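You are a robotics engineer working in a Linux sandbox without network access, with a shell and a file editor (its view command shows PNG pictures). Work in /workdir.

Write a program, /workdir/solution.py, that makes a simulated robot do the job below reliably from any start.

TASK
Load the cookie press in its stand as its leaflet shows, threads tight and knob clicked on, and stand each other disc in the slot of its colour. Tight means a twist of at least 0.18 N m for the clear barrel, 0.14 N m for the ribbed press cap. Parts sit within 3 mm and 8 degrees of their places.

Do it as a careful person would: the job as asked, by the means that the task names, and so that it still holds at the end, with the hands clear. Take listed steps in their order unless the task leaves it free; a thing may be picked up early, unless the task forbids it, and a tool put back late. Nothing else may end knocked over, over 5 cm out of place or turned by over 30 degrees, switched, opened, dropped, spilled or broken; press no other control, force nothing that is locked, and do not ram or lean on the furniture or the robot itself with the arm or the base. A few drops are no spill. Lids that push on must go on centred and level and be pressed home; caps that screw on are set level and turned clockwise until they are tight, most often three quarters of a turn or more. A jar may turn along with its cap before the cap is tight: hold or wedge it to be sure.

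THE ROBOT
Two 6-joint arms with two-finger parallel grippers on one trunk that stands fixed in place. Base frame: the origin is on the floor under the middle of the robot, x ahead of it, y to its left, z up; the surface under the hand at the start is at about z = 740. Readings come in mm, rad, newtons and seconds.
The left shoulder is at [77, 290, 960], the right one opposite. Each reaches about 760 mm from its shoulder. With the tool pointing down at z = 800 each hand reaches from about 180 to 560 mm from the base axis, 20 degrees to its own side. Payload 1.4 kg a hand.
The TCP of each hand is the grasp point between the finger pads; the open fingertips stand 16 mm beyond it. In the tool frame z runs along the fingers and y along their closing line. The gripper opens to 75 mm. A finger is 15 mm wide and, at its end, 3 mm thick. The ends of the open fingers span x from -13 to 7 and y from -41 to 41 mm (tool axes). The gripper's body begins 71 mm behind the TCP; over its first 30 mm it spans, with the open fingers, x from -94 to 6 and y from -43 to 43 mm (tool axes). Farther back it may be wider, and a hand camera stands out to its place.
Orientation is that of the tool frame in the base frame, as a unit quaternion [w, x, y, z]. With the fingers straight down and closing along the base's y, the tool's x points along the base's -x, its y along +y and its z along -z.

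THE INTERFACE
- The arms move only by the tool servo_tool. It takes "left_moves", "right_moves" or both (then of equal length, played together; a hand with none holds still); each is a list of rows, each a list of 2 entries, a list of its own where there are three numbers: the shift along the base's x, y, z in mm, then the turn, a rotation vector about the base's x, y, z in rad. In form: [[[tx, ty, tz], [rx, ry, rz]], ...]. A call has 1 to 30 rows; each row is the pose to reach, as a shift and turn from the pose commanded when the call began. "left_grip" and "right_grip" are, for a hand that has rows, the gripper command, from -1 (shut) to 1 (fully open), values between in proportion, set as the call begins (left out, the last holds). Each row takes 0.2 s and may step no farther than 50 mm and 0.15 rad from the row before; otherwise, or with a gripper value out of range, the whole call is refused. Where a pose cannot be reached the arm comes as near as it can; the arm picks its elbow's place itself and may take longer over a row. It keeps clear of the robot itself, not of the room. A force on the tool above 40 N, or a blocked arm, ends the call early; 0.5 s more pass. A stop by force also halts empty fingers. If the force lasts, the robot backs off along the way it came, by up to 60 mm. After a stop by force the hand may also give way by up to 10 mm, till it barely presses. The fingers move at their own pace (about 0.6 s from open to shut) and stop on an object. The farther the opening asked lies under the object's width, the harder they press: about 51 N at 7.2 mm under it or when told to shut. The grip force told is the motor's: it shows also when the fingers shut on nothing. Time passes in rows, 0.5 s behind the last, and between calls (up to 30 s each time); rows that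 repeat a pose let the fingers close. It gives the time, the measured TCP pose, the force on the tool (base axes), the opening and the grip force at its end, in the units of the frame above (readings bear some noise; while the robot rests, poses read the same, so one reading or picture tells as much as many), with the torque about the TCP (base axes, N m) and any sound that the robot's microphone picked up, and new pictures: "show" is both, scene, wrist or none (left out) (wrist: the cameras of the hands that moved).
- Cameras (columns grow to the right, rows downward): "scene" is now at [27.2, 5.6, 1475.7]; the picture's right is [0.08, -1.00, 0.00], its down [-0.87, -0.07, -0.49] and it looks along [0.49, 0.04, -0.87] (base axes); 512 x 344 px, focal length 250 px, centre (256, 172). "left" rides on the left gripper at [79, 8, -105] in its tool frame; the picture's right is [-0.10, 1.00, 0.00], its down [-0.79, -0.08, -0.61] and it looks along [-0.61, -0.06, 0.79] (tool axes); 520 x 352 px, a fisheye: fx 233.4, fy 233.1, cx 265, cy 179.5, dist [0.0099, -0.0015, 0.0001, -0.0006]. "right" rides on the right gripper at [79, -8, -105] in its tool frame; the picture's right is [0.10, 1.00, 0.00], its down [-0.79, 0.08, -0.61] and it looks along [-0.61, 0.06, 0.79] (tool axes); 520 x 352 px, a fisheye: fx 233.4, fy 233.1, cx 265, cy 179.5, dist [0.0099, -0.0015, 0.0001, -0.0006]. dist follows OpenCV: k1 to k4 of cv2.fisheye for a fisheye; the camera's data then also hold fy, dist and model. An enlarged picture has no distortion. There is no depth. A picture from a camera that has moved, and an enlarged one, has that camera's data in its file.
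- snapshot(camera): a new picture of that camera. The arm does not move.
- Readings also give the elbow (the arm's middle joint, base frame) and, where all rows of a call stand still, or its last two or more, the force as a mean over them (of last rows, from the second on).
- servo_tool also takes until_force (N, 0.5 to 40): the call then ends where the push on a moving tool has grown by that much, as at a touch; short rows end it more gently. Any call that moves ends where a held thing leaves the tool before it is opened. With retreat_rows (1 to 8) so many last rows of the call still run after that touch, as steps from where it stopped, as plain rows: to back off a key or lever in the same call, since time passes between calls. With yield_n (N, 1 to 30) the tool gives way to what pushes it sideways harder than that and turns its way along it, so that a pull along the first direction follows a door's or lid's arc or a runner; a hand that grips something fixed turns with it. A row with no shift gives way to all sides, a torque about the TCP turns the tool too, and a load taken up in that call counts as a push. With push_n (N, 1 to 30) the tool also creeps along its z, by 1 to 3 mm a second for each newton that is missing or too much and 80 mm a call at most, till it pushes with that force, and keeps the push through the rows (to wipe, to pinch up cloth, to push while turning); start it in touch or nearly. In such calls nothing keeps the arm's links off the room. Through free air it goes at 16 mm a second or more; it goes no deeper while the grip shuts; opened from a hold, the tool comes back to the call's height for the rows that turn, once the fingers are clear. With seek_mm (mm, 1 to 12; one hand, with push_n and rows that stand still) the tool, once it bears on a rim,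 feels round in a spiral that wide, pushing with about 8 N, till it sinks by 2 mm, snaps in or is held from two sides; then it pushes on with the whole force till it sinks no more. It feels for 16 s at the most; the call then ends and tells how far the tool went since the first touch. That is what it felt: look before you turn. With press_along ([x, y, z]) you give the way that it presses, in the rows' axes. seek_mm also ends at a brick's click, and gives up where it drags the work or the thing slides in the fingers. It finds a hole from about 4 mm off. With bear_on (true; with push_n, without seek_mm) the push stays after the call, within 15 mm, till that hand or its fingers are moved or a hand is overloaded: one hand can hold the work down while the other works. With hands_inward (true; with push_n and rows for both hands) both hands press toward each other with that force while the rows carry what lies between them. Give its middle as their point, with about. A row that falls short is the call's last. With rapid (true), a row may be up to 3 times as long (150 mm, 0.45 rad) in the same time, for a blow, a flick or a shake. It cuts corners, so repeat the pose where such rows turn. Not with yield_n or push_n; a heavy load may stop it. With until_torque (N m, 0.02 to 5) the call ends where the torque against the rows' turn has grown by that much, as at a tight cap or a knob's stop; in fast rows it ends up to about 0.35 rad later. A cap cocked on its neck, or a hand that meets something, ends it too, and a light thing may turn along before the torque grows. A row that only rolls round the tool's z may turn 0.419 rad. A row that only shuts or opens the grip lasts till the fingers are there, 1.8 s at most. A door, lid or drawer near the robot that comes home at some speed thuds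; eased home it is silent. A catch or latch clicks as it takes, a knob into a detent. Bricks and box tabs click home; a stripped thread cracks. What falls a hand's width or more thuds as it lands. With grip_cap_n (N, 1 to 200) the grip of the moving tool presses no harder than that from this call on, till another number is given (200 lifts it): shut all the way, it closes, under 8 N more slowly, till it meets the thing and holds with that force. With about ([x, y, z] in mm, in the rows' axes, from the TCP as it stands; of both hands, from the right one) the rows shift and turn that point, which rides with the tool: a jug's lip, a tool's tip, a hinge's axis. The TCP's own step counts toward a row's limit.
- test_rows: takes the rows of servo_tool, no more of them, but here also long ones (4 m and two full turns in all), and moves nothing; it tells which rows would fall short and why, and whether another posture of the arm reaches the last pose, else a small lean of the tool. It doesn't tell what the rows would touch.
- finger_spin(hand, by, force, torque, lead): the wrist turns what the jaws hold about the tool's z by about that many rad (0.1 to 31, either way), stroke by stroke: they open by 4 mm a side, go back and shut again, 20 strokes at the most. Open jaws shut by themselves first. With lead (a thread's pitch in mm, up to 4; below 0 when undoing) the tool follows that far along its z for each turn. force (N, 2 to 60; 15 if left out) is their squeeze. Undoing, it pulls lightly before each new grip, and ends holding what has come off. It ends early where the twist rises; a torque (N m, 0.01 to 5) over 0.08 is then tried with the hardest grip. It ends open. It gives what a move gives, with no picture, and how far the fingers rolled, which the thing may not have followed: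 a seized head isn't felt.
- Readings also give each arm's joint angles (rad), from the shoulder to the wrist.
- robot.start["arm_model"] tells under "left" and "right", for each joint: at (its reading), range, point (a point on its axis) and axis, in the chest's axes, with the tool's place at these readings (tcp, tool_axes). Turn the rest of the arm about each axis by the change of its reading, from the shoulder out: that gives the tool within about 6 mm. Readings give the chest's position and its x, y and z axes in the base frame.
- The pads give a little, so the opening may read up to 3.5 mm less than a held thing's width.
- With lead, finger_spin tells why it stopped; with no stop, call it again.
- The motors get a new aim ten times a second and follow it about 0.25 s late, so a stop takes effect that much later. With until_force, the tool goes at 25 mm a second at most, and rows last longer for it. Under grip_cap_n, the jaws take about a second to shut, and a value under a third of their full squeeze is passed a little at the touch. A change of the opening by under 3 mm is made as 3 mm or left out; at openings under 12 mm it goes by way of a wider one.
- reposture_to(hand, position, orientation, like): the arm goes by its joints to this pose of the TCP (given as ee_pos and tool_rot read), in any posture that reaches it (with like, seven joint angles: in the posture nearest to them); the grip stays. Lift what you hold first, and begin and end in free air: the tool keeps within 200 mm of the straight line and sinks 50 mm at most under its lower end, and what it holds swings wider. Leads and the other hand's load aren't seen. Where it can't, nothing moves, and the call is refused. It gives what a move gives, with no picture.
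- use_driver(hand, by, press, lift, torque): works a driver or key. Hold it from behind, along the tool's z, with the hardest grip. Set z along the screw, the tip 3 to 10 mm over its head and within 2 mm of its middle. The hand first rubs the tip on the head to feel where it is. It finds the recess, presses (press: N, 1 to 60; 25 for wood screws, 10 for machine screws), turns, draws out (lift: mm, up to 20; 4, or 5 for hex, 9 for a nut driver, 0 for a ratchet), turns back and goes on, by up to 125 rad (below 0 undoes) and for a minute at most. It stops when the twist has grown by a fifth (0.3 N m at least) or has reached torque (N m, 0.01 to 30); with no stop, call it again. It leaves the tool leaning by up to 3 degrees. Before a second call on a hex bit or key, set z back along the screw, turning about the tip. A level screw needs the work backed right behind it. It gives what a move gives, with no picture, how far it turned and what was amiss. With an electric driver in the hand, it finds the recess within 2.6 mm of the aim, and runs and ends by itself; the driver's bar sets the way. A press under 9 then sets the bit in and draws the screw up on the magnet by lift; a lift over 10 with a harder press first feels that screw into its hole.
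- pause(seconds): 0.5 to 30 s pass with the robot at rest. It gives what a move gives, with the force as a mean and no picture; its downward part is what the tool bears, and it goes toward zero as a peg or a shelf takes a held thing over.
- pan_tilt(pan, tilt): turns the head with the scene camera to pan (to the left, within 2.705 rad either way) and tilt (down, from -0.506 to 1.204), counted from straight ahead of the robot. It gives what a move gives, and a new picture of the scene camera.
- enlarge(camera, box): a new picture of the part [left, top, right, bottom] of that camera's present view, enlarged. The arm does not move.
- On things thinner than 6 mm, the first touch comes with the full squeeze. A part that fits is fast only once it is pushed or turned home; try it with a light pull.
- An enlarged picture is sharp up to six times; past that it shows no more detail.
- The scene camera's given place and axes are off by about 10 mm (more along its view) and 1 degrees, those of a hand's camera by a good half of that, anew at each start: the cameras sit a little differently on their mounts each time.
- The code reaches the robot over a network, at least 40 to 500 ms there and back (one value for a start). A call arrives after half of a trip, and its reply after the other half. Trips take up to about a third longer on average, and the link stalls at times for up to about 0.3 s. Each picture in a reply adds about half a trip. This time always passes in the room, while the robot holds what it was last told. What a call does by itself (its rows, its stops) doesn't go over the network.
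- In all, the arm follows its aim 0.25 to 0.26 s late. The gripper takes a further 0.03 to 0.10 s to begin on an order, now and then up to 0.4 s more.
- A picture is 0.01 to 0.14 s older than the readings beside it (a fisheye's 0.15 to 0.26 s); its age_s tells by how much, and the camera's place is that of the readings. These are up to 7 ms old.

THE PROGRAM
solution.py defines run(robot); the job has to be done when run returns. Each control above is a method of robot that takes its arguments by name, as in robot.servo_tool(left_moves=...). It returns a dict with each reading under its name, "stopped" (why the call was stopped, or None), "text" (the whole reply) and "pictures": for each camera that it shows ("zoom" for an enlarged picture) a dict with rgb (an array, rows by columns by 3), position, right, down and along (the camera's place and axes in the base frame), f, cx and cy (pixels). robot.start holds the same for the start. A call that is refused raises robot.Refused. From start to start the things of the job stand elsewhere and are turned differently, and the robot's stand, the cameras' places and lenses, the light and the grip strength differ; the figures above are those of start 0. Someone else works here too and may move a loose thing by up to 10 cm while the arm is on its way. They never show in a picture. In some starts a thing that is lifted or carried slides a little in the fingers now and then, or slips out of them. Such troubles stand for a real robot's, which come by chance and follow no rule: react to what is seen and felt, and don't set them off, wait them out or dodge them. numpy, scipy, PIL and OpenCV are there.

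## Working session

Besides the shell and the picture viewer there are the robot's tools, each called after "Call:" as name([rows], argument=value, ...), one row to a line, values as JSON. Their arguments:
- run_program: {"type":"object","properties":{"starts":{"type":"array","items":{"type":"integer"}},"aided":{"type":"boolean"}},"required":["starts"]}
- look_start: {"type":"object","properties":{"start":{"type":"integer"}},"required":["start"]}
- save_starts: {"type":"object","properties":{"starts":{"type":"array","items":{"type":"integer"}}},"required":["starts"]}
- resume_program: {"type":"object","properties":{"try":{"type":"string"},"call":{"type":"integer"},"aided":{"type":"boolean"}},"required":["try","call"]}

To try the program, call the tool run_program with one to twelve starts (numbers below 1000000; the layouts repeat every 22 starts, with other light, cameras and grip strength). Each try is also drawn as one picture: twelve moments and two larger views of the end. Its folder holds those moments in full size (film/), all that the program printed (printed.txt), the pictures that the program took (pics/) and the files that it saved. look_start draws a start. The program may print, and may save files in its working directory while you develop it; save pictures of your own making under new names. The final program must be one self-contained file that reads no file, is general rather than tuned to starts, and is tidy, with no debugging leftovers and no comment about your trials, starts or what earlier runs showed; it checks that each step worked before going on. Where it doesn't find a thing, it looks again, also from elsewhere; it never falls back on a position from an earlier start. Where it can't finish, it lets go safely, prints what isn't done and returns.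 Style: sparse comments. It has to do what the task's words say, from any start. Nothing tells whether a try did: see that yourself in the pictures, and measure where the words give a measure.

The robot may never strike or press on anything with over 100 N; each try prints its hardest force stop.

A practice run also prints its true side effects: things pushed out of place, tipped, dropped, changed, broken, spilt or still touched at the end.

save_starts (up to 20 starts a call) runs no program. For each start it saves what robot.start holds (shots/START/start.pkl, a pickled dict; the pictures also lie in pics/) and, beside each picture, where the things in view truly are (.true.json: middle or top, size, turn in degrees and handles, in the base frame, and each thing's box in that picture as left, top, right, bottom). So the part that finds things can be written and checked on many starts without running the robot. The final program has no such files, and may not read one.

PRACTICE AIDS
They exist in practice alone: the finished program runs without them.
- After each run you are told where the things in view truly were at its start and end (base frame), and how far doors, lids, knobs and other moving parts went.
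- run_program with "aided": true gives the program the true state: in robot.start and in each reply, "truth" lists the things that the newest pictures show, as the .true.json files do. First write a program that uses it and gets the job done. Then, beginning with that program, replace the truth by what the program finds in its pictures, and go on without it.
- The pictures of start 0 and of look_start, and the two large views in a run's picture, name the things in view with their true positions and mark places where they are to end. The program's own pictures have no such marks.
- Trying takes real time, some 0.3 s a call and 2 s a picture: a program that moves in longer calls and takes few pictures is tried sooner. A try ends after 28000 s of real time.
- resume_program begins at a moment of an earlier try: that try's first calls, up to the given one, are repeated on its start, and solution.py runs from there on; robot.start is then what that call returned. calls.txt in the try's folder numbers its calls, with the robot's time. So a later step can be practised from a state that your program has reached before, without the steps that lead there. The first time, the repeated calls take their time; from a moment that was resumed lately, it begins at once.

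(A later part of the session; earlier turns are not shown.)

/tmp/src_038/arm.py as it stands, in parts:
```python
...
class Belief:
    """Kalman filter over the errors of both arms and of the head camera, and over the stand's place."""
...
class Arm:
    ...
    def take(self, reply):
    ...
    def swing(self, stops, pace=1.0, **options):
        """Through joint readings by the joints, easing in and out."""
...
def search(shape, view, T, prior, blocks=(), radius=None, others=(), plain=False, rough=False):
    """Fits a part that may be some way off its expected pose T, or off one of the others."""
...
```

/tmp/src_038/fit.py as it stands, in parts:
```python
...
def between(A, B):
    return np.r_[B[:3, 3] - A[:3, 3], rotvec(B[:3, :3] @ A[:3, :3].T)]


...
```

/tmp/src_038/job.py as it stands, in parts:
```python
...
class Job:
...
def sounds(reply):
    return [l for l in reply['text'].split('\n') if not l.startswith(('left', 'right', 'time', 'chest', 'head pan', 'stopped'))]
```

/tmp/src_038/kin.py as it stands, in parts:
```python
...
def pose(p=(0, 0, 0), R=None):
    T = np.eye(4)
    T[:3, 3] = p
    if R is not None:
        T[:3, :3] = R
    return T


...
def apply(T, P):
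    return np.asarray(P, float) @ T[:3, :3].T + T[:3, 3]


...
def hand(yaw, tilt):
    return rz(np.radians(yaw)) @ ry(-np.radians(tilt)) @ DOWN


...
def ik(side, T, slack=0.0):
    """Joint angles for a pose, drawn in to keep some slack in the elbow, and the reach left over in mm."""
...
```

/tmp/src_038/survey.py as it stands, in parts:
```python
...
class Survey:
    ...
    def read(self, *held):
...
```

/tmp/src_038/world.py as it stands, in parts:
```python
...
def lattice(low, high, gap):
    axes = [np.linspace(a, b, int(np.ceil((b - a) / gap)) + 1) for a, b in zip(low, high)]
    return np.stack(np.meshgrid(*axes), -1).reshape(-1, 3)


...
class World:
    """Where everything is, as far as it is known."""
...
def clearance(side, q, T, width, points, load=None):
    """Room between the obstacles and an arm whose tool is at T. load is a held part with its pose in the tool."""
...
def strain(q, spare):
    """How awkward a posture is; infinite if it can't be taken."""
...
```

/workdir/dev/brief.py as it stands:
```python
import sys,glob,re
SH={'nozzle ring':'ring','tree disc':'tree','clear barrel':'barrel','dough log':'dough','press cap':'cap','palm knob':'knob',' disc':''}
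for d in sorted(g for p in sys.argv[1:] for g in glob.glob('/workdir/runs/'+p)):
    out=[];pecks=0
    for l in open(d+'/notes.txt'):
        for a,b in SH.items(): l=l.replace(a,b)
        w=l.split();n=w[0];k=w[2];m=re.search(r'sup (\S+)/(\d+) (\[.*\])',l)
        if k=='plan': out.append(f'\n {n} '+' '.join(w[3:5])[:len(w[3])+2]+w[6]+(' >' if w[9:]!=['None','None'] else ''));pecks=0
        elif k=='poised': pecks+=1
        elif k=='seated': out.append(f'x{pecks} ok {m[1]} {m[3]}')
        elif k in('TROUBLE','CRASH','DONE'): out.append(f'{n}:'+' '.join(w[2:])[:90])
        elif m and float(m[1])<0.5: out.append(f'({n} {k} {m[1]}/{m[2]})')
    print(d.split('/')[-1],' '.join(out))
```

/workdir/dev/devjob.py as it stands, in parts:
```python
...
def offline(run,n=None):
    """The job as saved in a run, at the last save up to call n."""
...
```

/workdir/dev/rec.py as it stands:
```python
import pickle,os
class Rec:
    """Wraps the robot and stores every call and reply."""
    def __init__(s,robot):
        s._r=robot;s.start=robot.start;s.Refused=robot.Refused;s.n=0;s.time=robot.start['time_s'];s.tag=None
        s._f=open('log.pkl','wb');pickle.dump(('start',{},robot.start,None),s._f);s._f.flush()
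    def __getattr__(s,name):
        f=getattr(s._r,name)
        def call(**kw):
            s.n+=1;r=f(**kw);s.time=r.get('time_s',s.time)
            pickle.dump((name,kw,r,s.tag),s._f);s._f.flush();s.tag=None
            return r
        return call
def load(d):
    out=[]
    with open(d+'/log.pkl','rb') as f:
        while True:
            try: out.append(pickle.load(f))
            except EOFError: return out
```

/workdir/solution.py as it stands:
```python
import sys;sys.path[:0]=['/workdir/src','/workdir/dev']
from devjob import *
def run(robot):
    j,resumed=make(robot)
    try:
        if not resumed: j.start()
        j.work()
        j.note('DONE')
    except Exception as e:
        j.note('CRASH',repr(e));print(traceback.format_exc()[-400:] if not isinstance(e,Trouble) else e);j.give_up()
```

```bash
cd /workdir; . dev/env; python3 dev/brief.py '038_*' | awk '/^038/ || /TROUBLE|CRASH|\(|x[3-9]/' | cut -c1-190; tail -32 runs/038_start109/notes.txt | cut -c1-150
```

```text
038_start100 
038_start101 
 78 barrel l-62 > (80 barrel 0.06/5) 80:TROUBLE the barrel is not where it was 
 89 barrel l62 > (100 held 0.36/53) 
 105 barrel l8 (114 held 0.42/75) x2 ok 0.63 [0.4 0.5 -0.3|0.1 -0.4 -0.0] 
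038_start102 
 18 ring l52 x3 ok 0.97 [0.2 -0.6 -0.2|0.0 -0.0 -0.2] 
 292 heart l0 (306 stand 0.46/39) x1 ok 0.76 [-0.5 -0.1 -1.1|-0.0 -0.0 -0.1] 
038_start103 
038_start104 
038_start105 
038_start106 
 110 barrel l62 > (119 held 0.40/60) 
 269 knob r24 x3 ok 0.89 [-0.4 -1.1 0.7|0.1 -0.1 -0.0] 
038_start107 
 102 barrel r-46 > (105 barrel 0.14/12) 105:TROUBLE the barrel is not where it was 
 110 barrel l-62 > 119:TROUBLE stopped in row 5 (left hand): the held thing left the tool; the commanded pose is  
 156 barrel r62 > (165 held 0.42/62) 
 172 barrel r16 183:TROUBLE stopped in row 5 (right hand): the held thing left the tool; the commanded pose is 
 322 cap r16 329:TROUBLE stopped in row 4 (right hand): the held thing left the tool; the commanded pose is 
038_start108 
 96 barrel r8 (99 barrel 0.42/79) x1 ok 0.63 [0.2 0.9 -1.3|0.3 -0.2 0.0] 
 146 dough r8 (148 dough 0.30/44) (156 held 0.49/57) x1 ok 0.50 [0.2 0.6 -1.0|0.0 0.5 0.0] 
 234 knob r8 (236 knob 0.00/0) 236:TROUBLE the knob is not where it was 
038_start109 
 18 ring r38 (30 stand 0.37/24) x1 ok 0.92 [0.3 1.0 -0.4|0.1 -0.0 0.2] 
 70 barrel l62 > (82 held 0.49/72) 
 178 cap l38 190:TROUBLE the hand does not get down to the cap 
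 197 cap r-12 > 206:TROUBLE the hand does not get down to the cap 
 214 cap r-12 > 224:TROUBLE the hand does not get down to the cap 
 233 cap l38 244:TROUBLE the hand does not get down to the cap 
 254 cap r-12 > 269:TROUBLE the hand does not get down to the cap 
 278 cap l38 289:TROUBLE the hand does not get down to the cap 289:CRASH Trouble('the hand does not get down to the cap')
038_start110 
 160 barrel l62 > (169 held 0.49/71) 
038_start111 
 41 tree l38 x1 ok 0.61 [-0.5 0.0 13.1|0.6 2.2 0.0] (71 barrel 0.16/13) 71:TROUBLE the barrel is not where it was 
212   394 == save press cap
214   400 leaning 0.93 0.93 3
214   400 press cap sup 0.93/127 [0.4 -1.1 -1.9|-0.1 0.0 -0.0]
214   400 plan press cap right above -12 1.91 0.52 None [[0.0, 260.0], [0.0, 0.0], [1.0, 740.0]]
216   409 leaning 0.85 0.85 1
216   409 press cap sup 0.85/116 [-0.4 2.3 0.4|0.0 -0.0 -0.0]
224   416 TROUBLE the hand does not get down to the press cap
231   424 survey {'press cap': [218, -195, 748, 0], 'palm knob': [253, -87, 754, 0]}
231   424 == save press cap
233   431 leaning 0.93 0.93 3
233   431 press cap sup 0.93/127 [0.4 -0.2 -1.8|-0.1 -0.0 -0.0]
233   431 plan press cap left above 38 5.48 1.86 None None
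237   450 leaning 0.85 0.87 1
237   450 press cap sup 0.85/104 [-6.0 -0.8 4.5|-0.4 0.0 -0.1]
244   456 TROUBLE the hand does not get down to the press cap
252   468 survey {'press cap': [219, -195, 748, 0], 'palm knob': [254, -87, 754, 0]}
252   468 == save press cap
254   475 leaning 0.93 0.92 3
254   475 press cap sup 0.93/127 [0.6 -0.1 -1.4|-0.1 -0.0 -0.0]
254   475 plan press cap right above -12 6.01 0.48 None [[0.0, 260.0], [0.0, 0.0], [1.0, 740.0]]
256   486 leaning 0.86 0.87 1
256   486 press cap sup 0.86/118 [-0.4 1.6 0.4|0.0 0.0 0.0]
269   498 TROUBLE the hand does not get down to the press cap
276   506 survey {'press cap': [219, -195, 748, 0], 'palm knob': [254, -87, 754, 0]}
276   506 == save press cap
278   513 leaning 0.93 0.95 3
278   513 press cap sup 0.93/127 [0.1 -0.1 -1.4|-0.1 -0.0 -0.0]
278   513 plan press cap left above 38 9.12 1.86 None None
282   533 leaning 0.83 0.83 1
282   533 press cap sup 0.83/101 [-4.7 0.1 3.4|-0.3 0.1 -0.0]
289   540 TROUBLE the hand does not get down to the press cap
289   540 CRASH Trouble('the hand does not get down to the press cap')
```

```bash
cd /workdir; . dev/env; grep -n "^1[789][0-9]\|^20" runs/038_start109/notes.txt | cut -c1-150; cat > /tmp/q.py <<'E'
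from devjob import *
from rec import load
log=load('runs/038_start109')
for n in list(range(183,191))+list(range(200,207)):
    k,kw,r,t=log[n];s='left' if n<195 else 'right'
    print(n,k,np.round(r[s+'_ee_pos']),np.round(r[s+'_force']),np.round(r[s+'_joint angles'],2) if s+'_joint angles' in r else '',[l[:200] for l in sounds(r)],r['stopped'])
E
python3 /tmp/q.py; sed -n '/def go/,/def dip/p' src/arm.py
```

```text
104:171   325 poised [-0.1 -0.4 5.0|-0.4 -1.1 -0.2]
105:172   327 dipped [-2.4 0.4 -8.9|1.1 0.6 -0.3] [-1.6, 1.8, 0.4]
106:173   330 down [-0.0 -0.2 -0.2|0.1 -0.1 0.0] [0.5, -0.8, 2.0] []
107:174   331 pressed [0.0 -0.2 -0.9|0.1 -0.1 -0.1] [-0.4, 0.5, 3.6] []
108:178   335 stand sup 0.60/211 [-1.0 -0.0 0.5|0.0 0.0 -0.1]
109:178   335 seated piston sup 0.68/95 [0.8 0.1 -0.5|-0.1 -0.4 0.0]
110:178   335 == save piston
111:178   335 == save press cap
112:178   335 plan press cap left above 38 5.58 1.86 None None
113:180   345 press cap sup 0.82/100 [-2.1 -2.6 4.9|-0.6 -0.0 -0.3]
114:190   355 TROUBLE the hand does not get down to the press cap
115:197   367 survey {'press cap': [217, -195, 748, 0], 'palm knob': [253, -87, 754, 0]}
116:197   367 == save press cap
117:197   367 plan press cap right above -12 2.26 0.51 None [[0.0, 260.0], [0.0, 0.0], [1.0, 740.0]]
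118:199   379 press cap sup 0.84/115 [-0.2 0.9 -1.0|-0.1 0.0 -0.0]
119:206   386 TROUBLE the hand does not get down to the press cap
183 servo_tool [ 214. -195.  789.] [-6. 10.  0.] [ 1.13  1.11  0.    0.94  1.01  0.89 -1.42] [] None
184 servo_tool [ 215. -196.  790.] [-4.  7.  1.] [ 1.13  1.11  0.    0.94  1.01  0.89 -1.42] [] None
185 servo_tool [ 214. -196.  790.] [-4.  6.  0.] [ 1.13  1.11  0.    0.94  1.01  0.89 -1.42] [] None
186 servo_tool [ 214. -196.  790.] [-3.  7.  1.] [ 1.13  1.11  0.    0.94  1.01  0.89 -1.42] [] None
187 reposture_to [ 216. -195.  789.] [-2.  2. -1.] [ 1.13  1.11  0.    0.94  1.01  0.89 -1.42] [] None
188 servo_tool [ 215. -196.  788.] [-0.  2.  1.] [ 1.13  1.11  0.    0.94  1.01  0.89 -1.42] [] None
189 reposture_to [ 216. -195.  789.] [-0. -1.  0.] [ 1.13  1.11  0.    0.94  1.01  0.89 -1.42] [] None
190 servo_tool [ 216. -195.  788.] [ 2. -2.  1.] [ 1.13  1.11  0.    0.94  1.    0.89 -1.42] [] None
200 servo_tool [ 212. -199.  792.] [ 0.  0.  2.] [ 0.7   0.35  0.    2.32  0.69  1.61 -0.29] [] None
201 reposture_to [ 212. -199.  792.] [ 0. -0. -0.] [ 0.7   0.35  0.    2.32  0.69  1.61 -0.29] [] None
202 servo_tool [ 212. -197.  783.] [ 1. -1.  2.] [ 0.7   0.38  0.    2.33  0.65  1.61 -0.29] [] None
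203 reposture_to [ 212. -197.  784.] [-0. -1.  1.] [ 0.7   0.38  0.    2.32  0.65  1.61 -0.29] [] None
204 servo_tool [ 214. -197.  782.] [ 0. -0.  2.] [ 0.7   0.39  0.    2.33  0.65  1.62 -0.29] [] None
205 reposture_to [ 214. -197.  782.] [ 0. -0.  0.] [ 0.7   0.39  0.    2.32  0.65  1.61 -0.29] [] None
206 servo_tool [ 213. -196.  772.] [ 0. -1.  2.] [ 0.71  0.43  0.    2.33  0.61  1.62 -0.29] [] None
    def go(self, *goals, step=12.0, turn=0.06, **options):
        self.aim()
        return self.follow(self.straight(goals, step, turn), **options)

    def swing(self, stops, pace=1.0, **options):
        """Through joint readings by the joints, easing in and out."""
        self.aim()
        fine = [self.q]
        for q in stops:
            fine += list(np.linspace(fine[-1], q, 21)[1:])
        poses = [fk(self.side, q)[0] for q in fine]
        steps = np.array([between(a, b) for a, b in zip(poses, poses[1:])])
        cost = np.r_[0, np.cumsum(np.maximum(np.linalg.norm(steps[:, :3], axis=1) / 40,
                                             np.linalg.norm(steps[:, 3:], axis=1) / 0.13) + 1e-6)] / pace
        n = int(cost[-1]) + 2
        ease = np.minimum(np.minimum(np.arange(n) + 1, n - np.arange(n)) / 2, 1)
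        at = np.cumsum(ease) / ease.sum() * cost[-1]
        return self.follow(np.array([np.interp(at, cost, a) for a in np.array(fine).T]).T, **options)

    def dipped(self, point, z):
```

```bash
cd /workdir; . dev/env; cat > /tmp/q.py <<'E'
from devjob import *
from rec import load
log=load('runs/038_start109')
for n in list(range(179,186))+list(range(198,207)):
    k,kw,r,t=log[n];s='left' if n<195 else 'right'
    print(n,k,r['time_s'],np.round(r[s+'_ee_pos']),[np.round(m[0]).astype(int).tolist() for m in kw.get(s+'_moves',[])][-7:],{a:np.round(b,1).tolist() for a,b in kw.items() if 'moves' not in a and a not in('hand','show','camera','box')})
print(log[204][2]['text'])
E
python3 /tmp/q.py; sed -n 95,290p src/arm.py
```

```text
179 servo_tool 344.9 [ 218. -200.  802.] [[-81, -185, -39], [-92, -206, -64], [-106, -226, -90], [-122, -244, -116], [-140, -260, -142], [-150, -268, -155], [-150, -268, -155]] {'left_grip': 1.0}
            def seen(y):
                return now @ inv(camera(y)) @ nudge(place(y), y[48:])
            T = seen(x)
            return T, np.array([between(T, seen(x + d)) for d in 1e-4 * np.eye(54)]).T * 1e4

        H0 = linear(x0)[1]
        ray = np.r_[(place(x0) - now)[:3, 3], 0, 0, 0]
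        floor = spread(0.1, 0.1, 0.08, 0.05) + np.outer(ray, ray) * (1.5e-5 * np.linalg.norm(ray))**2
        S0 = H0 @ P @ H0.T + floor

        def update(fix):
            x = x0
            for _ in range(3):
                T, H = linear(x)
                S = H @ P @ H.T + floor
                K = P @ H.T @ np.linalg.inv(S)
                x = x0 + K @ (between(T, fix.T) + H @ (x - x0))
            gained = np.linalg.inv(fix.cov) - np.linalg.inv(S0)
            after = P - K @ (S - np.linalg.inv(np.linalg.inv(S) + gained)) @ K.T
            self.x, self.P = x[:48], (after + after.T)[:48, :48] / 2
            return nudge(place(x), x[48:])
        return S0, update


class Arm:
    """One arm, moved and read in true coordinates."""

    def __init__(self, robot, side, belief):
        self.robot, self.side, self.belief = robot, side, belief
        self.sign = 1 if side == 'left' else -1
        self.aside = np.array([self.sign * 1.2, -0.25, 0.3, -0.12, 0, 0])
        self.q = self.command = None
        self.trail = [0.0]
        self.take(robot.start)
        self.lens = View(robot.start['pictures'][side])
        self.mount = inv(self.read) @ self.lens.T
        self.lag = np.array([1, -1])[:, None] * np.array([7, 4, 10, 9, 7, 6]) / 1000
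        self.way = np.zeros(6)
        self.load = self.palette = None
        self.parked = False

    def take(self, reply):
        w, *xyz = reply[self.side + '_tool_rot']
        self.read = pose(reply[self.side + '_ee_pos'], Rotation.from_quat([*xyz, w]).as_matrix())
        a = np.delete(reply[self.side + '_joint angles'], 2) - np.pi / 2 * np.array([0, 0, 1, 1, 1, 0])
        q = a * [-self.sign, 1, 1, 1, self.sign, self.sign]
        J = jacobian(self.side, q)[:3]
        q = q + J.T @ np.linalg.solve(J @ J.T + 200**2 * np.eye(3), self.read[:3, 3] - fk(self.side, q)[0][:3, 3])
        if self.q is not None:
            motor, q[0] = q[0], self.q[0]
            for back in self.trail:
                q[0] = np.clip(q[0], motor + back - BACKLASH, motor + back + BACKLASH)
            self.trail = [0.0]
            self.belief.travelled(self.side, q - self.q)
        self.q, self.width, self.reply = q, reply[self.side + '_width'], reply
        self.bend = SAG * gravity(self.side, q)
        return reply

    def errors(self, x=None):
        e = (self.belief.x if x is None else x)[Belief.ARM[self.side]:][:18]
        return e[:6] + e[6:12], pose(e[12:15], rot(e[15:]))

    def tool(self, x=None):
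        offset, end = self.errors(x)
        return fk(self.side, self.q + self.bend + offset)[0] @ end

    def camera(self, x=None):
        return self.tool(x) @ self.mount

    def tool_at(self, q, rough=False):
        offset, end = self.errors()
        return fk(self.side, q + (self.bend if rough else SAG * gravity(self.side, q)) + offset)[0] @ end

    def joints(self, T, rough=False):
        """Joint readings that put the tool truly at T, and the reach left over in mm."""
        offset, end = self.errors()
        q, spare = ik(self.side, T @ inv(end), 2.0)
        return q - offset - (self.bend if rough else SAG * gravity(self.side, q - offset)), spare

    def to_read(self, direction):
        return fk(self.side, self.q)[0][:3, :3] @ self.tool()[:3, :3].T @ direction

    def sync(self):
        """Makes the commanded pose known again."""
        T = fk(self.side, self.q)[0]
        x, y, z, w = Rotation.from_matrix(T[:3, :3]).as_quat()
        like = np.insert(self.q * [-self.sign, 1, 1, 1, self.sign, self.sign]
                         + np.pi / 2 * np.array([0, 0, 1, 1, 1, 0]), 2, 0)
        try:
            self.take(self.robot.reposture_to(hand=self.side, position=T[:3, 3].tolist(),
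                                              orientation=[float(a) for a in (w, x, y, z)], like=like.tolist()))
        except self.robot.Refused:
            pass
        self.command = T

    def aim(self):
        if self.command is None:
            self.sync()
        return self.command

    def send(self, poses, grip=None, **options):
        chain = [self.aim()]
        for T in poses:
            step = between(chain[-1], T)
            n = int(max(np.linalg.norm(step[:3]) / 48, np.linalg.norm(step[3:]) / 0.145)) + 1
            chain += [blend(chain[-1], T, k / n) for k in range(1, n + 1)]
        if grip is not None:
            options[self.side + '_grip'] = float(np.clip(grip / 37.5 - 1, -1, 1))
        for i in range(1, len(chain), 30):
            rows = [between(chain[i - 1], T).reshape(2, 3).tolist() for T in chain[i:i + 30]]
            reply = self.take(self.robot.servo_tool(**{self.side + '_moves': rows}, **options))
            if reply['stopped'] or 'out of reach' in reply['text']:
                self.command = None
                return reply
        self.command = chain[-1]
        return reply

    def band(self, q):
        """How far each joint's command must lead it, up or down, before it slides."""
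        return self.lag + np.array([[1], [-1]]) * DRAG * np.abs(gravity(self.side, q))

    def follow(self, path, hold=0, free=True, press=0.0, insist=False, **options):
        """Runs through joint readings, one a row, leading each joint by the lag that its friction causes."""
        lead, last, origin, poses = ik(self.side, self.aim())[0] - self.q, self.q, self.q, []
        if np.abs(lead).max() > 0.15:
            lead = np.zeros(6)
        for q, force in zip(path, np.broadcast_to(press, len(path))):
            high, low = self.band(q)
            change = (q - last) * (high - low) / PRESLIDE
            if insist:
                high, low = np.maximum(high, lead), np.minimum(low, lead)
            lead = np.clip(lead + change, low, high)
            self.way = np.clip(self.way + (q - last) / 0.006, -1, 1)
            poses.append(fk(self.side, np.clip(q + lead + pressing(self.side, q, force), LOW - 0.02, HIGH + 0.02))[0])
            last = q
        self.trail = [q[0] - last[0] for q in path[-30:]]
        reply = self.send(poses + poses[-1:] * hold, **options)
        if free and hold and not np.any(press) and self.command is not None:
            for j in np.flatnonzero((np.abs(self.q - origin) > 0.008) & (np.abs(self.way) > 0.99)):
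                self.lag[int(self.way[j] < 0), j] += 0.35 * np.clip(last[j] - self.q[j], -0.01, 0.01)
            self.lag[0] = np.maximum(self.lag[0], self.lag[1] + 0.002)
        return reply

    def relax(self):
        """Takes the strain off the joints, so that they don't creep on."""
        return self.send([fk(self.side, self.q + self.lag.mean(0))[0]])

    def straight(self, goals, step=12.0, turn=0.06):
        """Joint readings along straight lines through true poses."""
        path, last = [], self.tool()
        for T in goals:
            d = between(last, T)
            n = int(max(np.linalg.norm(d[:3]) / step, np.linalg.norm(d[3:]) / turn)) + 1
            path += [self.joints(blend(last, T, k / n))[0] for k in range(1, n + 1)]
            last = T
        return path

    def go(self, *goals, step=12.0, turn=0.06, **options):
        self.aim()
        return self.follow(self.straight(goals, step, turn), **options)

    def swing(self, stops, pace=1.0, **options):
        """Through joint readings by the joints, easing in and out."""
        self.aim()
        fine = [self.q]
        for q in stops:
            fine += list(np.linspace(fine[-1], q, 21)[1:])
        poses = [fk(self.side, q)[0] for q in fine]
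        steps = np.array([between(a, b) for a, b in zip(poses, poses[1:])])
        cost = np.r_[0, np.cumsum(np.maximum(np.linalg.norm(steps[:, :3], axis=1) / 40,
                                             np.linalg.norm(steps[:, 3:], axis=1) / 0.13) + 1e-6)] / pace
        n = int(cost[-1]) + 2
        ease = np.minimum(np.minimum(np.arange(n) + 1, n - np.arange(n)) / 2, 1)
        at = np.cumsum(ease) / ease.sum() * cost[-1]
        return self.follow(np.array([np.interp(at, cost, a) for a in np.array(fine).T]).T, **options)

    def dipped(self, point, z):
        """The joint readings at which the shoulder alone has brought a point of the tool to height z."""
        q = self.q.copy()
        for _ in range(3):
            p = apply(self.tool_at(q), point)
            _, places, axes = fk(self.side, q)
            q[1] += (z - p[2]) / np.cross(axes[1], p - places[1])[2]
        return q

    def poised(self, T, h):
        """The pose from which the shoulder alone lowers the tool by h, to T."""
        q = self.joints(T)[0]
        q[1] += h / jacobian(self.side, q)[2, 1]
        return self.tool_at(q)

    def trim(self, point, goal, within, tries, dipping=False):
        """Brings a point of the tool over the goal, or onto the arc that dips to it, by the joints that stick least."""
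        for left in range(tries, -1, -1):
            q = self.dipped(point, goal[2]) if dipping else self.q
            p = apply(self.tool_at(q), point)Traceback (most recent call last):
  File "/tmp/q.py", line 6, in <module>
    print(n,k,r['time_s'],np.round(r[s+'_ee_pos']),[np.round(m[0]).astype(int).tolist() for m in kw.get(s+'_moves',[])][-7:],{a:np.round(b,1).tolist() for a,b in kw.items() if 'moves' not in a and a not in('hand','show','camera','box')})
              ~^^^^^^^^^^
KeyError: 'time_s'
```

```bash
cd /workdir; . dev/env; sed -i "s/r\['time_s'\],np.round(r\[s+'_ee_pos'\])/r.get('time_s'),np.round(r.get(s+'_ee_pos',0))/" /tmp/q.py; python3 /tmp/q.py | cut -c1-210
```

```text
179 servo_tool 344.9 [ 218. -200.  802.] [[-81, -185, -39], [-92, -206, -64], [-106, -226, -90], [-122, -244, -116], [-140, -260, -142], [-150, -268, -155], [-150, -268, -155]] {'left_grip': 1.0}
180 enlarge None 0 [] {}
181 servo_tool 346.4 [ 215. -195.  790.] [[-3, 4, -11], [-6, 6, -19], [-6, 6, -19]] {}
182 reposture_to 347.3 [ 216. -195.  791.] [] {'position': [215.9, -194.8, 790.5], 'orientation': [0.1, 0.9, 0.3, -0.3], 'like': [1.1, 1.1, 0.0, 0.9, 1.0, 0.9, -1.4]}
183 servo_tool 348.4 [ 214. -195.  789.] [[-6, -2, -6], [-6, -2, -6]] {}
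184 servo_tool 349.4 [ 215. -196.  790.] [[-2, -1, 0], [-2, -1, 0]] {}
185 servo_tool 350.5 [ 214. -196.  790.] [[-2, 0, 0], [-2, 0, 0]] {}
198 servo_tool 378.7 [ 211. -200.  797.] [[141, 191, -173], [134, 210, -185], [124, 227, -197], [113, 243, -208], [99, 256, -219], [92, 262, -225], [92, 262, -225]] {'right_grip': 1.0}
199 enlarge None 0 [] {}
200 servo_tool 379.9 [ 212. -199.  792.] [[-1, 0, -9], [-1, 1, -17], [-1, 1, -17]] {}
201 reposture_to 380.8 [ 212. -199.  792.] [] {'position': [211.8, -199.1, 792.5], 'orientation': [-0.1, -0.5, 0.9, -0.0], 'like': [0.7, 0.3, 0.0, 2.3, 0.7, 1.6, -0.3]}
202 servo_tool 381.9 [ 212. -197.  783.] [[0, 1, -8], [-1, 1, -14], [-1, 1, -21], [-1, 1, -28], [-1, 1, -35], [-1, 1, -35], [-1, 1, -35]] {}
203 reposture_to 382.8 [ 212. -197.  784.] [] {'position': [212.7, -197.6, 783.2], 'orientation': [-0.1, -0.5, 0.9, -0.0], 'like': [0.7, 0.4, 0.0, 2.3, 0.7, 1.6, -0.3]}
204 servo_tool 383.6 [ 214. -197.  782.] [[-1, 0, -7], [-2, 0, -13], [-2, 0, -13]] {}
205 reposture_to 384.5 [ 214. -197.  782.] [] {'position': [213.7, -197.0, 781.8], 'orientation': [-0.1, -0.5, 0.9, -0.0], 'like': [0.7, 0.4, 0.0, 2.3, 0.6, 1.6, -0.3]}
206 servo_tool 385.9 [ 213. -196.  772.] [[-1, 0, -6], [-1, 0, -10], [-2, 0, -15], [-2, 0, -19], [-3, -1, -24], [-3, -1, -24], [-3, -1, -24]] {}
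time_s: 383.6
left_ee_pos: [123.5, 463.4, 1017.8]
left_tool_rot: [0.028, -0.565, 0.825, 0.02]
left_force: [1.0, 2.3, 0.7]
left_wrist_torque: [-0.01, 0.0, -0.05]
left_width: 74.9
left_grasp_force: 0.1
left_joint angles: [-1.197, -0.25, 0.0, 1.881, 1.442, 1.573, 0.003]
left_elbow: [44.2, 258.0, 1216.0]
right_ee_pos: [213.5, -196.6, 781.8]
right_tool_rot: [-0.101, -0.473, 0.874, -0.044]
right_force: [0.0, -0.3, 1.6]
right_wrist_torque: [0.07, 0.03, 0.04]
right_width: 74.5
right_grasp_force: 0.1
right_joint angles: [0.7, 0.387, 0.0, 2.325, 0.646, 1.616, -0.288]
right_elbow: [151.0, -223.0, 1204.1]
right hand out of reach, approached as far as the arm can: row 1 (row 1: the arm would meet the robot's body; short by 4.0 mm and 0.0 rad)
right joints allow a turn about the tool's z of: [1.92, 0.0]
chest position: [-0.0, -0.0, 959.9]
chest axes: [[1.0, 0.0, 0.0], [0.0, 1.0, 0.0], [0.0, 0.0, 1.0]]
head pan, tilt: [-0.002, 1.031]
```

```bash
cd /workdir; . dev/env; grep -l test_rows dev/*.py runs/*/solution.py 2>/dev/null | head; cat > /tmp/q.py <<'E'
from devjob import *
from rec import load
import re
from multiprocessing import Pool
def work(d):
    out=[]
    try: log=load(d)
    except Exception: return out
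    for n,(k,kw,r,t) in enumerate(log):
        if isinstance(r,dict) and 'out of reach' in r.get('text',''):
            l=[l for l in r['text'].split('\n') if 'out of reach' in l][0];s=l.split()[0]
            out.append((d[5:],n,s,np.round(r[s+'_ee_pos']).astype(int).tolist(),re.search(r'\((.*)',l).group(1)[:90]))
    return out
if __name__=='__main__':
    R=sum(Pool(2).map(work,sorted(glob.glob('runs/03[4678]*'))),[])
    last=None
    for r in R:
        if last and last[0]==r[0] and r[1]-last[1]<14: last=r;continue
        print(*r);last=r
E
python3 /tmp/q.py
```

```text
034_start43 183 right [212, -198, 764] row 4: the arm would meet the robot's body; short by 4.0 mm and 0.0 rad)
034_start78 187 left [122, 466, 863] row 3: the arm would meet the robot's body; short by 5.0 mm and 0.0 rad)
036_start87 185 right [210, -197, 782] row 1: the arm would meet the robot's body; short by 5.0 mm and 0.0 rad)
037_start87 256 right [214, -200, 788] row 3: the arm would meet the robot's body; short by 6.0 mm and 0.0 rad)
037_start88 76 left [444, -68, 808] row 1: the arm can't take that pose from this posture; short by 0.0 mm and 0.052 rad)
037_start93 180 left [220, -59, 790] row 2: the arm would meet the robot's body; short by 11.0 mm and 0.0 rad)
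038_start109 181 left [215, -195, 790] row 2: the arm would meet the robot's body; short by 9.0 mm and 0.017 rad)
038_start109 238 left [212, -198, 781] row 1: the arm would meet the robot's body; short by 24.0 mm and 0.035 rad)
038_start109 278 left [214, -197, 792] row 3: the arm would meet the robot's body; short by 5.0 mm and 0.0 rad)
038_start110 66 left [444, -67, 808] row 1: the arm can't take that pose from this posture; short by 0.0 mm and 0.07 rad)
```

```bash
cd /workdir; . dev/env; cat > solution.py <<'E'
import sys;sys.path[:0]=['/workdir/src','/workdir/dev']
from job import *
import pickle
def run(robot):
    j=Job(robot);arm=j.arms[1];j.arms[0].swing([j.arms[0].aside],hold=1);out=[]
    arm.aim();C=arm.command
    for z in (755,830,920):
        for y in (-420,-300,-200,-100,0,100):
            for yaw in (-90,-60,-30,0,30,60,90,120):
                for tilt in ((-30,-12,0,20,38,54) if z<800 else (-12,10,40)):
                    R=hand(yaw,tilt);A=pose([360,y,z],R);B=pose([100,y,z],R)
                    q,sp=ik('right',A)
                    if sp<5 or (q<LOW).any() or (q>HIGH).any(): continue
                    rows=[between(C,T).reshape(2,3).tolist() for T in (A,B)]
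                    try: t=robot.test_rows(right_moves=rows)['text']
                    except robot.Refused as e: t=str(e)
                    out.append((z,y,yaw,tilt,t))
    pickle.dump(out,open('probe.pkl','wb'));print(len(out));print(out[len(out)//4]);print(out[len(out)//3])
E
sed -n 1,90p src/kin.py | grep -n "def \|^[A-Z]"
```

```text
4:UP = np.array([0.0, 0.0, 1.0])
5:DOWN = np.diag([-1.0, 1.0, -1.0])
8:def rot(v):
12:def rotvec(R):
16:def pose(p=(0, 0, 0), R=None):
24:def inv(T):
28:def apply(T, P):
32:def rx(a):
37:def ry(a):
42:def rz(a):
47:def hand(yaw, tilt):
51:UPPER, FORE, WRIST = 264.0, np.hypot(245, 60), 74.0
52:BEND = np.arctan2(60, 245)
53:TCP = np.array([44.0, 0.0, 166.3])
54:SH = {'left': np.array([60., 300, 960]), 'right': np.array([60., -300, 960])}
57:def fk(side, q):
75:def ik(side, T, slack=0.0):
```

Call:
run_program(starts=[0], aided=true)

```text
start 0: the program ran to its end; ended at 149 s after 462 calls; force stops 0; side effects: none; picture: runs/039_start0/film.png
truly, at the start (base frame, mm): slate press stand middle [440.0, -141.0, 755.0], turned -94.0 degrees; nozzle ring middle [344.0, 68.0, 750.0], turned 84.0 degrees; tree disc middle [421.0, 259.0, 759.0], turned -122.0 degrees; chilled dough log middle [583.0, -228.0, 765.0], turned 139.0 degrees; press piston middle [328.0, -226.0, 779.0], turned -128.0 degrees; star disc middle [569.0, -21.0, 769.0], turned 16.0 degrees; heart disc middle [549.0, 49.0, 769.0], turned 16.0 degrees; fish disc middle [578.0, -55.0, 769.0], turned 16.0 degrees; shell disc middle [559.0, 14.0, 769.0], turned 16.0 degrees; clear barrel middle [548.0, 232.0, 764.0], turned 40.0 degrees; ribbed press cap middle [307.0, -130.0, 748.0], turned 177.0 degrees; black palm knob middle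 [541.0, -138.0, 754.0], turned 88.0 degrees; disc rest middle [421.0, 259.0, 749.0], turned 58.0 degrees; dough coaster middle [375.0, -335.0, 742.0], turned 90.0 degrees; purple lead middle [365.0, 420.0, 742.0]; white disc holder middle [564.0, -3.0, 749.0], turned -74.0 degrees
truly, at the end (base frame, mm): slate press stand middle [440.0, -141.0, 755.0], turned -94.0 degrees; nozzle ring middle [344.0, 68.0, 750.0], turned 84.0 degrees; tree disc middle [421.0, 259.0, 759.0], turned -122.0 degrees; chilled dough log middle [583.0, -228.0, 765.0], turned 139.0 degrees; press piston middle [328.0, -226.0, 779.0], turned -128.0 degrees; star disc middle [569.0, -21.0, 769.0], turned 16.0 degrees; heart disc middle [549.0, 49.0, 769.0], turned 16.0 degrees; fish disc middle [578.0, -55.0, 769.0], turned 16.0 degrees; shell disc middle [559.0, 14.0, 769.0], turned 16.0 degrees; clear barrel middle [548.0, 232.0, 764.0], turned 40.0 degrees; ribbed press cap middle [307.0, -130.0, 748.0], turned 177.0 degrees; black palm knob middle [541.0, -138.0, 754.0], turned 88.0 degrees; dough coaster middle [375.0, -335.0, 742.0], turned 90.0 degrees; purple lead middle [365.0, 420.0, 742.0]; blue lead middle [365.0, 536.0, 742.0]; white disc holder middle [564.0, -3.0, 749.0], turned -74.0 degrees
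459
(755, -200, 60, 20, "right hand would fall short: row 2 (row 2: the arm would meet the robot's body; short by 133.0 mm and 0.0 rad; no clear posture reaches the last pose from here)")
(755, -100, 60, 0, "right hand would fall short: row 2 (row 2: the arm would meet the robot's body; short by 122.0 mm and 0.0 rad; no clear posture reaches the last pose from here)")
```

```bash
cd /workdir; . dev/env; sed -n 47,74p src/kin.py; cat > dev/t_body.py <<'E'
from devjob import *
import re
R=pickle.load(open('/workdir/runs/039_start0/probe.pkl','rb'));D=[]
for z,y,yaw,tilt,t in R:
    m=re.search(r"\(row 2: the arm would meet the robot's body; short by ([\d.]+) mm",t)
    if m and 'row 1' not in t: D.append((z,y,yaw,tilt,100+float(m.group(1))))
if __name__=='__main__':
    print(len(D),len(R))
    for z in (755,830,920):
      for tilt in sorted({d[3] for d in D if d[0]==z}):
        if tilt not in(-12,0,38,10): continue
        print('z',z,'tilt',tilt)
        for y in (-420,-300,-200,-100,0,100):
            print('  y%5d'%y,*['%4s'%next(('%d'%d[4] for d in D if d[:4]==(z,y,yaw,tilt)),'.') for yaw in (-90,-60,-30,0,30,60,90,120)])
E
python3 dev/t_body.py
```

```text
def hand(yaw, tilt):
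    return rz(np.radians(yaw)) @ ry(-np.radians(tilt)) @ DOWN


UPPER, FORE, WRIST = 264.0, np.hypot(245, 60), 74.0
BEND = np.arctan2(60, 245)
TCP = np.array([44.0, 0.0, 166.3])
SH = {'left': np.array([60., 300, 960]), 'right': np.array([60., -300, 960])}


def fk(side, q):
    """q: swing, shoulder, elbow, pitch, yaw, roll; all zero with upper arm upright, forearm level, tool down."""
    R = rz(q[0])
    p = SH[side] + R @ [20, 0, 0]
    pts, axes = [SH[side], p], [UP, R[:, 1]]
    for a, link in zip(q[1:4], ([0, 0, UPPER], [245, 0, 60], [0, 0, -WRIST])):
        R = R @ ry(a)
        p = p + R @ link
        pts.append(p)
        axes.append(R[:, 1])
    axes[4] = R[:, 0]
    R = R @ rx(q[4])
    pts.append(p)
    axes.append(R[:, 2])
    R = R @ rz(q[5]) @ DOWN
    return pose(p + R @ TCP, R), np.array(pts), np.array(axes)


374 459
z 755 tilt -12
  y -420  228  172  162  162  191  217  228    .
  y -300  228  215  191  177  191  217  228  272
  y -200  228  215  191  162  191  217  228  272
  y -100    .  215  191  162  191  217  228  272
  y    0    .  215  191  162  191  217  228  272
  y  100    .    .  191    .    .    .    .    .
z 755 tilt 0
  y -420  228  199  185  172  202  222  228    .
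  y -300  228  220  200  206  201  222  228  265
  y -200  228  221  200  196  202  222  228  266
  y -100    .  221  200  170  202  222  228  266
  y    0    .  221  200  172  202  222  228  266
  y  100    .    .  200  172    .    .    .  266
z 755 tilt 38
  y -420  228  259  307  319  233  240    .    .
  y -300  228  259  307  319  299  242  228    .
  y -200    .  259  307  319  299  242  228    .
  y -100    .    .  307  319  299  242  228  238
  y    0    .    .  307  319  299  242  228  238
  y  100    .    .  307  319  299  242  228  238
z 830 tilt -12
  y -420  217  204  154  175  193  208  221    .
  y -300  221  208  193  203  193  208  221  250
  y -200  221  208  193  175  193  208  221  252
  y -100    .  208  193  174  193  208  221  252
  y    0    .  208  193  174  193  208  221  250
  y  100    .    .  193    .    .    .    .    .
z 830 tilt 10
  y -420  217  209  154  176  200  215    .    .
  y -300  217  215  212  245  200  215  217    .
  y -200    .  215  200  176  215  215  217  224
  y -100    .  215  200  176  200  215  217  224
  y    0    .    .  200  176  200  215  217  224
  y  100    .    .  200  176  200  215  217  224
z 920 tilt -12
  y -420    .    .    .    .  104  143  191    .
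  y -300  186  169  153  166  139  169  185  214
  y -200  192  153  134  111    .    .    .    .
  y -100    .    .    .    .    .    .    .    .
  y    0    .    .    .    .    .    .    .    .
  y  100    .    .    .    .    .    .    .    .
z 920 tilt 10
  y -420  116  166    .  110    .  132    .    .
  y -300  189  185  173  226  156  187  187    .
  y -200    .  144  143  129  188  164  108  144
  y -100    .    .    .    .    .    .    .    .
  y    0    .    .    .  107    .    .    .    .
  y  100    .    .    .    .    .    .    .    .
```

```bash
cd /workdir; . dev/env; cat > /tmp/q.py <<'E'
from t_body import *
w=World(Belief());pts=w.fixtures['robot']
def trunk(T,J,top,back,ws):
    P=apply(T,np.vstack([lattice((-95,y,-back),(5,y,-66),20) for y in(-61,61)]))
    Q=np.vstack([J[3],J[4],.7*J[3]+.3*J[2]])
    return np.maximum(P[:,0]-167,P[:,2]-top).min(),(np.linalg.norm(np.maximum(Q[:,[0,2]]-[167,top],0),axis=1)-ws).min()
rows=[]
for z,y,yaw,tilt,x in D:
    T=pose([x,y,z],hand(yaw,tilt));q,_=ik('right',T);J=fk('right',q)[1]
    rows.append((z,y,yaw,tilt,x,clearance('right',q,T,75,pts),*trunk(T,J,905,135,48),strain(q,_)))
A=np.array(rows);m=np.minimum(A[:,5]-2.5,A[:,6])
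print('old too permissive',(A[:,5]>2.5).sum(),'new',(m>1.5).sum(),len(A))
for r in A[(m>1.5)&np.isfinite(A[:,8])]: print(r.round(1).tolist())
print(np.percentile(A[:,6],[0,5,25,50,75]))
E
python3 /tmp/q.py | head -70
```

```text
old too permissive 78 new 68 374
[830.0, -420.0, 0.0, -12.0, 175.0, 7.6, 16.8, 68.2, 0.1]
[830.0, -420.0, 30.0, -12.0, 193.0, 5.3, 3.1, 73.9, 0.2]
[830.0, -300.0, -30.0, -12.0, 193.0, 6.0, 3.1, 73.9, 0.0]
[830.0, -300.0, 0.0, -12.0, 203.0, 31.9, 44.8, 90.1, 0.0]
[830.0, -300.0, 0.0, 10.0, 245.0, 8.3, 52.6, 85.6, 0.0]
[830.0, -300.0, 30.0, -12.0, 193.0, 4.7, 3.1, 73.9, 0.0]
[830.0, -200.0, -30.0, -12.0, 193.0, 5.8, 3.1, 73.9, 0.2]
[830.0, -200.0, 0.0, -12.0, 175.0, 7.6, 16.8, 68.2, 0.1]
[830.0, -200.0, 30.0, -12.0, 193.0, 5.9, 3.1, 73.9, 0.0]
[830.0, -200.0, 30.0, 10.0, 215.0, 5.6, 3.3, 65.8, 0.0]
[830.0, -100.0, -30.0, -12.0, 193.0, 4.5, 3.1, 73.9, 0.4]
[830.0, -100.0, 0.0, -12.0, 174.0, 6.6, 15.8, 67.4, 0.2]
[830.0, -100.0, 30.0, -12.0, 193.0, 6.2, 3.1, 73.9, 0.0]
[830.0, 0.0, -30.0, -12.0, 193.0, 6.4, 3.1, 73.9, 0.6]
[830.0, 0.0, 0.0, -12.0, 174.0, 6.6, 15.8, 67.4, 0.3]
[830.0, 0.0, 30.0, -12.0, 193.0, 6.4, 3.1, 73.9, 0.1]
[830.0, 100.0, -30.0, -12.0, 193.0, 6.2, 3.1, 73.9, 0.7]
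[920.0, -420.0, -90.0, 10.0, 116.0, 8.2, 79.1, 138.4, 0.0]
[920.0, -420.0, -90.0, 40.0, 142.0, 10.0, 62.3, 122.7, 0.5]
[920.0, -420.0, -60.0, 10.0, 166.0, 10.0, 79.1, 138.5, 0.0]
[920.0, -420.0, -60.0, 40.0, 225.0, 29.3, 62.3, 124.0, 0.2]
[920.0, -420.0, -30.0, 40.0, 253.0, 32.6, 62.3, 124.2, 0.0]
[920.0, -420.0, 0.0, 10.0, 110.0, 9.2, 79.1, 138.4, 0.3]
[920.0, -420.0, 0.0, 40.0, 138.0, 9.5, 62.3, 122.7, 1.0]
[920.0, -420.0, 30.0, -12.0, 104.0, 10.1, 59.8, 120.6, 0.4]
[920.0, -420.0, 60.0, -12.0, 143.0, 11.5, 59.8, 121.2, 0.6]
[920.0, -420.0, 60.0, 10.0, 132.0, 7.7, 79.1, 138.4, 2.8]
[920.0, -420.0, 90.0, -12.0, 191.0, 8.4, 59.8, 122.2, 1.2]
[920.0, -300.0, -90.0, -12.0, 186.0, 10.9, 59.8, 121.6, 0.3]
[920.0, -300.0, -90.0, 10.0, 189.0, 8.5, 79.1, 139.7, 0.6]
[920.0, -300.0, -60.0, -12.0, 169.0, 10.1, 59.8, 125.4, 0.1]
[920.0, -300.0, -60.0, 10.0, 185.0, 10.2, 79.1, 140.1, 0.2]
[920.0, -300.0, -60.0, 40.0, 202.0, 9.8, 62.3, 122.7, 1.0]
[920.0, -300.0, -30.0, -12.0, 153.0, 8.1, 59.8, 128.7, 0.0]
[920.0, -300.0, -30.0, 10.0, 173.0, 9.3, 79.1, 139.3, 0.1]
[920.0, -300.0, -30.0, 40.0, 230.0, 33.7, 62.3, 122.7, 0.3]
[920.0, -300.0, 0.0, -12.0, 166.0, 10.1, 68.1, 137.1, 0.0]
[920.0, -300.0, 0.0, 10.0, 226.0, 64.3, 79.1, 152.4, 0.0]
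[920.0, -300.0, 0.0, 40.0, 287.0, 37.2, 73.7, 129.0, 0.0]
[920.0, -300.0, 30.0, -12.0, 139.0, 8.2, 59.8, 125.0, 0.0]
[920.0, -300.0, 30.0, 10.0, 156.0, 9.2, 79.1, 138.4, 0.1]
[920.0, -300.0, 30.0, 40.0, 187.0, 14.9, 62.3, 122.7, 0.5]
[920.0, -300.0, 60.0, -12.0, 169.0, 10.1, 59.8, 125.4, 0.1]
[920.0, -300.0, 60.0, 10.0, 187.0, 9.1, 79.1, 140.4, 0.2]
[920.0, -300.0, 60.0, 40.0, 203.0, 12.5, 62.3, 122.7, 1.0]
[920.0, -300.0, 90.0, -12.0, 185.0, 10.9, 59.8, 121.5, 0.3]
[920.0, -300.0, 90.0, 10.0, 187.0, 9.2, 79.1, 139.5, 0.6]
[920.0, -300.0, 120.0, -12.0, 214.0, 14.8, 59.8, 120.7, 0.6]
[920.0, -200.0, -90.0, -12.0, 192.0, 9.8, 59.8, 122.4, 0.8]
[920.0, -200.0, -60.0, -12.0, 153.0, 10.5, 59.8, 122.3, 0.4]
[920.0, -200.0, -60.0, 10.0, 144.0, 11.4, 79.1, 138.4, 0.8]
[920.0, -200.0, -30.0, -12.0, 134.0, 8.0, 59.8, 124.0, 0.2]
[920.0, -200.0, -30.0, 10.0, 143.0, 8.2, 79.1, 138.4, 0.4]
[920.0, -200.0, 0.0, -12.0, 111.0, 10.6, 59.8, 121.9, 0.1]
[920.0, -200.0, 0.0, 10.0, 129.0, 8.2, 79.1, 138.4, 0.2]
[920.0, -200.0, 0.0, 40.0, 154.0, 7.4, 62.3, 122.7, 0.8]
[920.0, -200.0, 30.0, 10.0, 188.0, 8.0, 79.1, 141.4, 0.0]
[920.0, -200.0, 30.0, 40.0, 263.0, 32.8, 62.3, 125.8, 0.0]
[920.0, -200.0, 60.0, 10.0, 164.0, 11.4, 79.1, 138.5, 0.0]
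[920.0, -200.0, 60.0, 40.0, 192.0, 8.7, 62.3, 122.7, 0.2]
[920.0, -200.0, 90.0, 10.0, 108.0, 9.2, 79.1, 138.4, 0.0]
[920.0, -200.0, 90.0, 40.0, 147.0, 10.0, 62.3, 122.7, 0.7]
[920.0, -200.0, 120.0, 10.0, 144.0, 11.3, 79.1, 138.4, 0.3]
[920.0, -100.0, 60.0, 40.0, 168.0, 11.3, 62.3, 122.7, 0.0]
[920.0, -100.0, 90.0, 40.0, 109.0, 10.0, 62.3, 122.7, 0.1]
[920.0, 0.0, 0.0, 10.0, 107.0, 7.8, 79.1, 138.4, 0.5]
[920.0, 0.0, 0.0, 40.0, 142.0, 12.6, 62.3, 122.7, 1.0]
[920.0, 100.0, 30.0, 40.0, 112.0, 7.5, 62.3, 122.7, 0.5]
[-84.49 -22.76  -7.     0.    27.03]
```

```bash
cd /workdir; . dev/env; cat > /tmp/q.py <<'E'
from t_body import *
from rec import load
w=World(Belief());pts=w.fixtures['robot']
def trunk(T,J,top,back,ws):
    P=apply(T,np.vstack([lattice((-95,y,-back),(5,y,-66),20) for y in(-61,61)]))
    Q=np.vstack([J[3],J[4],.7*J[3]+.3*J[2]])
    return np.maximum(P[:,0]-167,P[:,2]-top).min(),(np.linalg.norm(np.maximum(Q[:,[0,2]]-[167,top],0),axis=1)-ws).min()
for run,n,s in (('034_start43',183,1),('036_start87',185,1),('037_start87',256,1),('037_start93',180,0),('038_start109',181,0),('038_start109',238,0),('038_start109',278,0),('038_start109',206,1),('034_start78',187,0)):
    j,log=offline(run,n);arm=j.arms[s];arm.take(log[n][2]);J=fk(arm.side,arm.q)[1]
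    print(run,n,arm.read[:3,3].round(),np.round([clearance(arm.side,arm.q,arm.read,75,pts),*trunk(arm.read,J,925,135,48)],1),J[2:5].round().tolist(),arm.read[:3,2].round(2))
rows=[]
for z,y,yaw,tilt,x in D:
  if z<900:
    T=pose([x,y,z],hand(yaw,tilt));q,_=ik('right',T);J=fk('right',q)[1]
    rows.append((z,y,yaw,tilt,x,clearance('right',q,T,75,pts),*trunk(T,J,925,135,48),strain(q,_)))
A=np.array(rows)
for r in A[(A[:,1]==-100)&(A[:,0]==755)&(A[:,3]>=0)&(abs(A[:,2])!=60)]: print(r.round(0).astype(int).tolist()[2:8],end=' ')
E
python3 /tmp/q.py 2>/dev/null | head -70
```

```text
034_start43 183 [ 212. -198.  764.] [  4.4   0.4  43.4] [[163.0, -213.0, 1198.0], [271.0, -123.0, 988.0], [258.0, -133.0, 916.0]] [-0.14 -0.18 -0.97]
036_start87 185 [ 210. -197.  782.] [ 3.2 -1.5 41.9] [[150.0, -223.0, 1205.0], [269.0, -121.0, 1007.0], [256.0, -132.0, 935.0]] [-0.13 -0.18 -0.97]
037_start87 256 [ 214. -200.  788.] [  5.6   1.7  45.8] [[147.0, -228.0, 1207.0], [272.0, -125.0, 1013.0], [259.0, -135.0, 941.0]] [-0.13 -0.17 -0.98]
037_start93 180 [220. -59. 790.] [  5.7   2.8  44.1] [[160.0, 89.0, 1115.0], [260.0, -123.0, 1022.0], [256.0, -114.0, 949.0]] [-0.08  0.11 -0.99]
038_start109 181 [ 215. -195.  790.] [  2.7 -10.6  64.8] [[170.0, 69.0, 1079.0], [275.0, -153.0, 1021.0], [278.0, -158.0, 947.0]] [-0.54 -0.33 -0.77]
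038_start109 238 [ 212. -198.  781.] [ -0.7 -12.9  61.1] [[169.0, 68.0, 1078.0], [272.0, -152.0, 1011.0], [275.0, -159.0, 937.0]] [-0.54 -0.34 -0.77]
038_start109 278 [ 214. -197.  792.] [  4.1 -10.9  65.1] [[170.0, 68.0, 1078.0], [275.0, -154.0, 1022.0], [278.0, -160.0, 948.0]] [-0.55 -0.33 -0.77]
038_start109 206 [ 213. -196.  772.] [  6.3   1.1  44. ] [[159.0, -216.0, 1200.0], [271.0, -119.0, 996.0], [259.0, -130.0, 924.0]] [-0.14 -0.18 -0.97]
034_start78 187 [ 122.  466.  863.] [ 11.9   3.3  59.3] [[51.0, 277.0, 1220.0], [131.0, 487.0, 1106.0], [134.0, 493.0, 1032.0]] [ 0.03  0.08 -1.  ]
[-30, 0, 200, -1, -2, 23] [-30, 20, 292, -1, 50, 64] [-30, 38, 307, 1, 34, 33] [-30, 54, 279, -4, -16, -30] [0, 0, 170, -1, -2, -1] [0, 20, 303, -1, 85, 72] [0, 38, 319, 2, 65, 32] [0, 54, 294, -4, 15, -30] [30, 0, 202, -1, 0, 25] [30, 20, 284, -1, 42, 56] [30, 38, 299, 3, 26, 14] [30, 54, 273, -4, -22, -39] [90, 0, 228, -1, 0, 13] [90, 20, 228, -1, 0, 13] [90, 38, 228, 1, 0, 13] [90, 54, 228, -4, 0, -12] [120, 0, 266, -1, -1, 29] [120, 20, 253, -1, 0, 46] [120, 38, 238, 6, 1, 57] [120, 54, 223, -4, 2, 62] 
```

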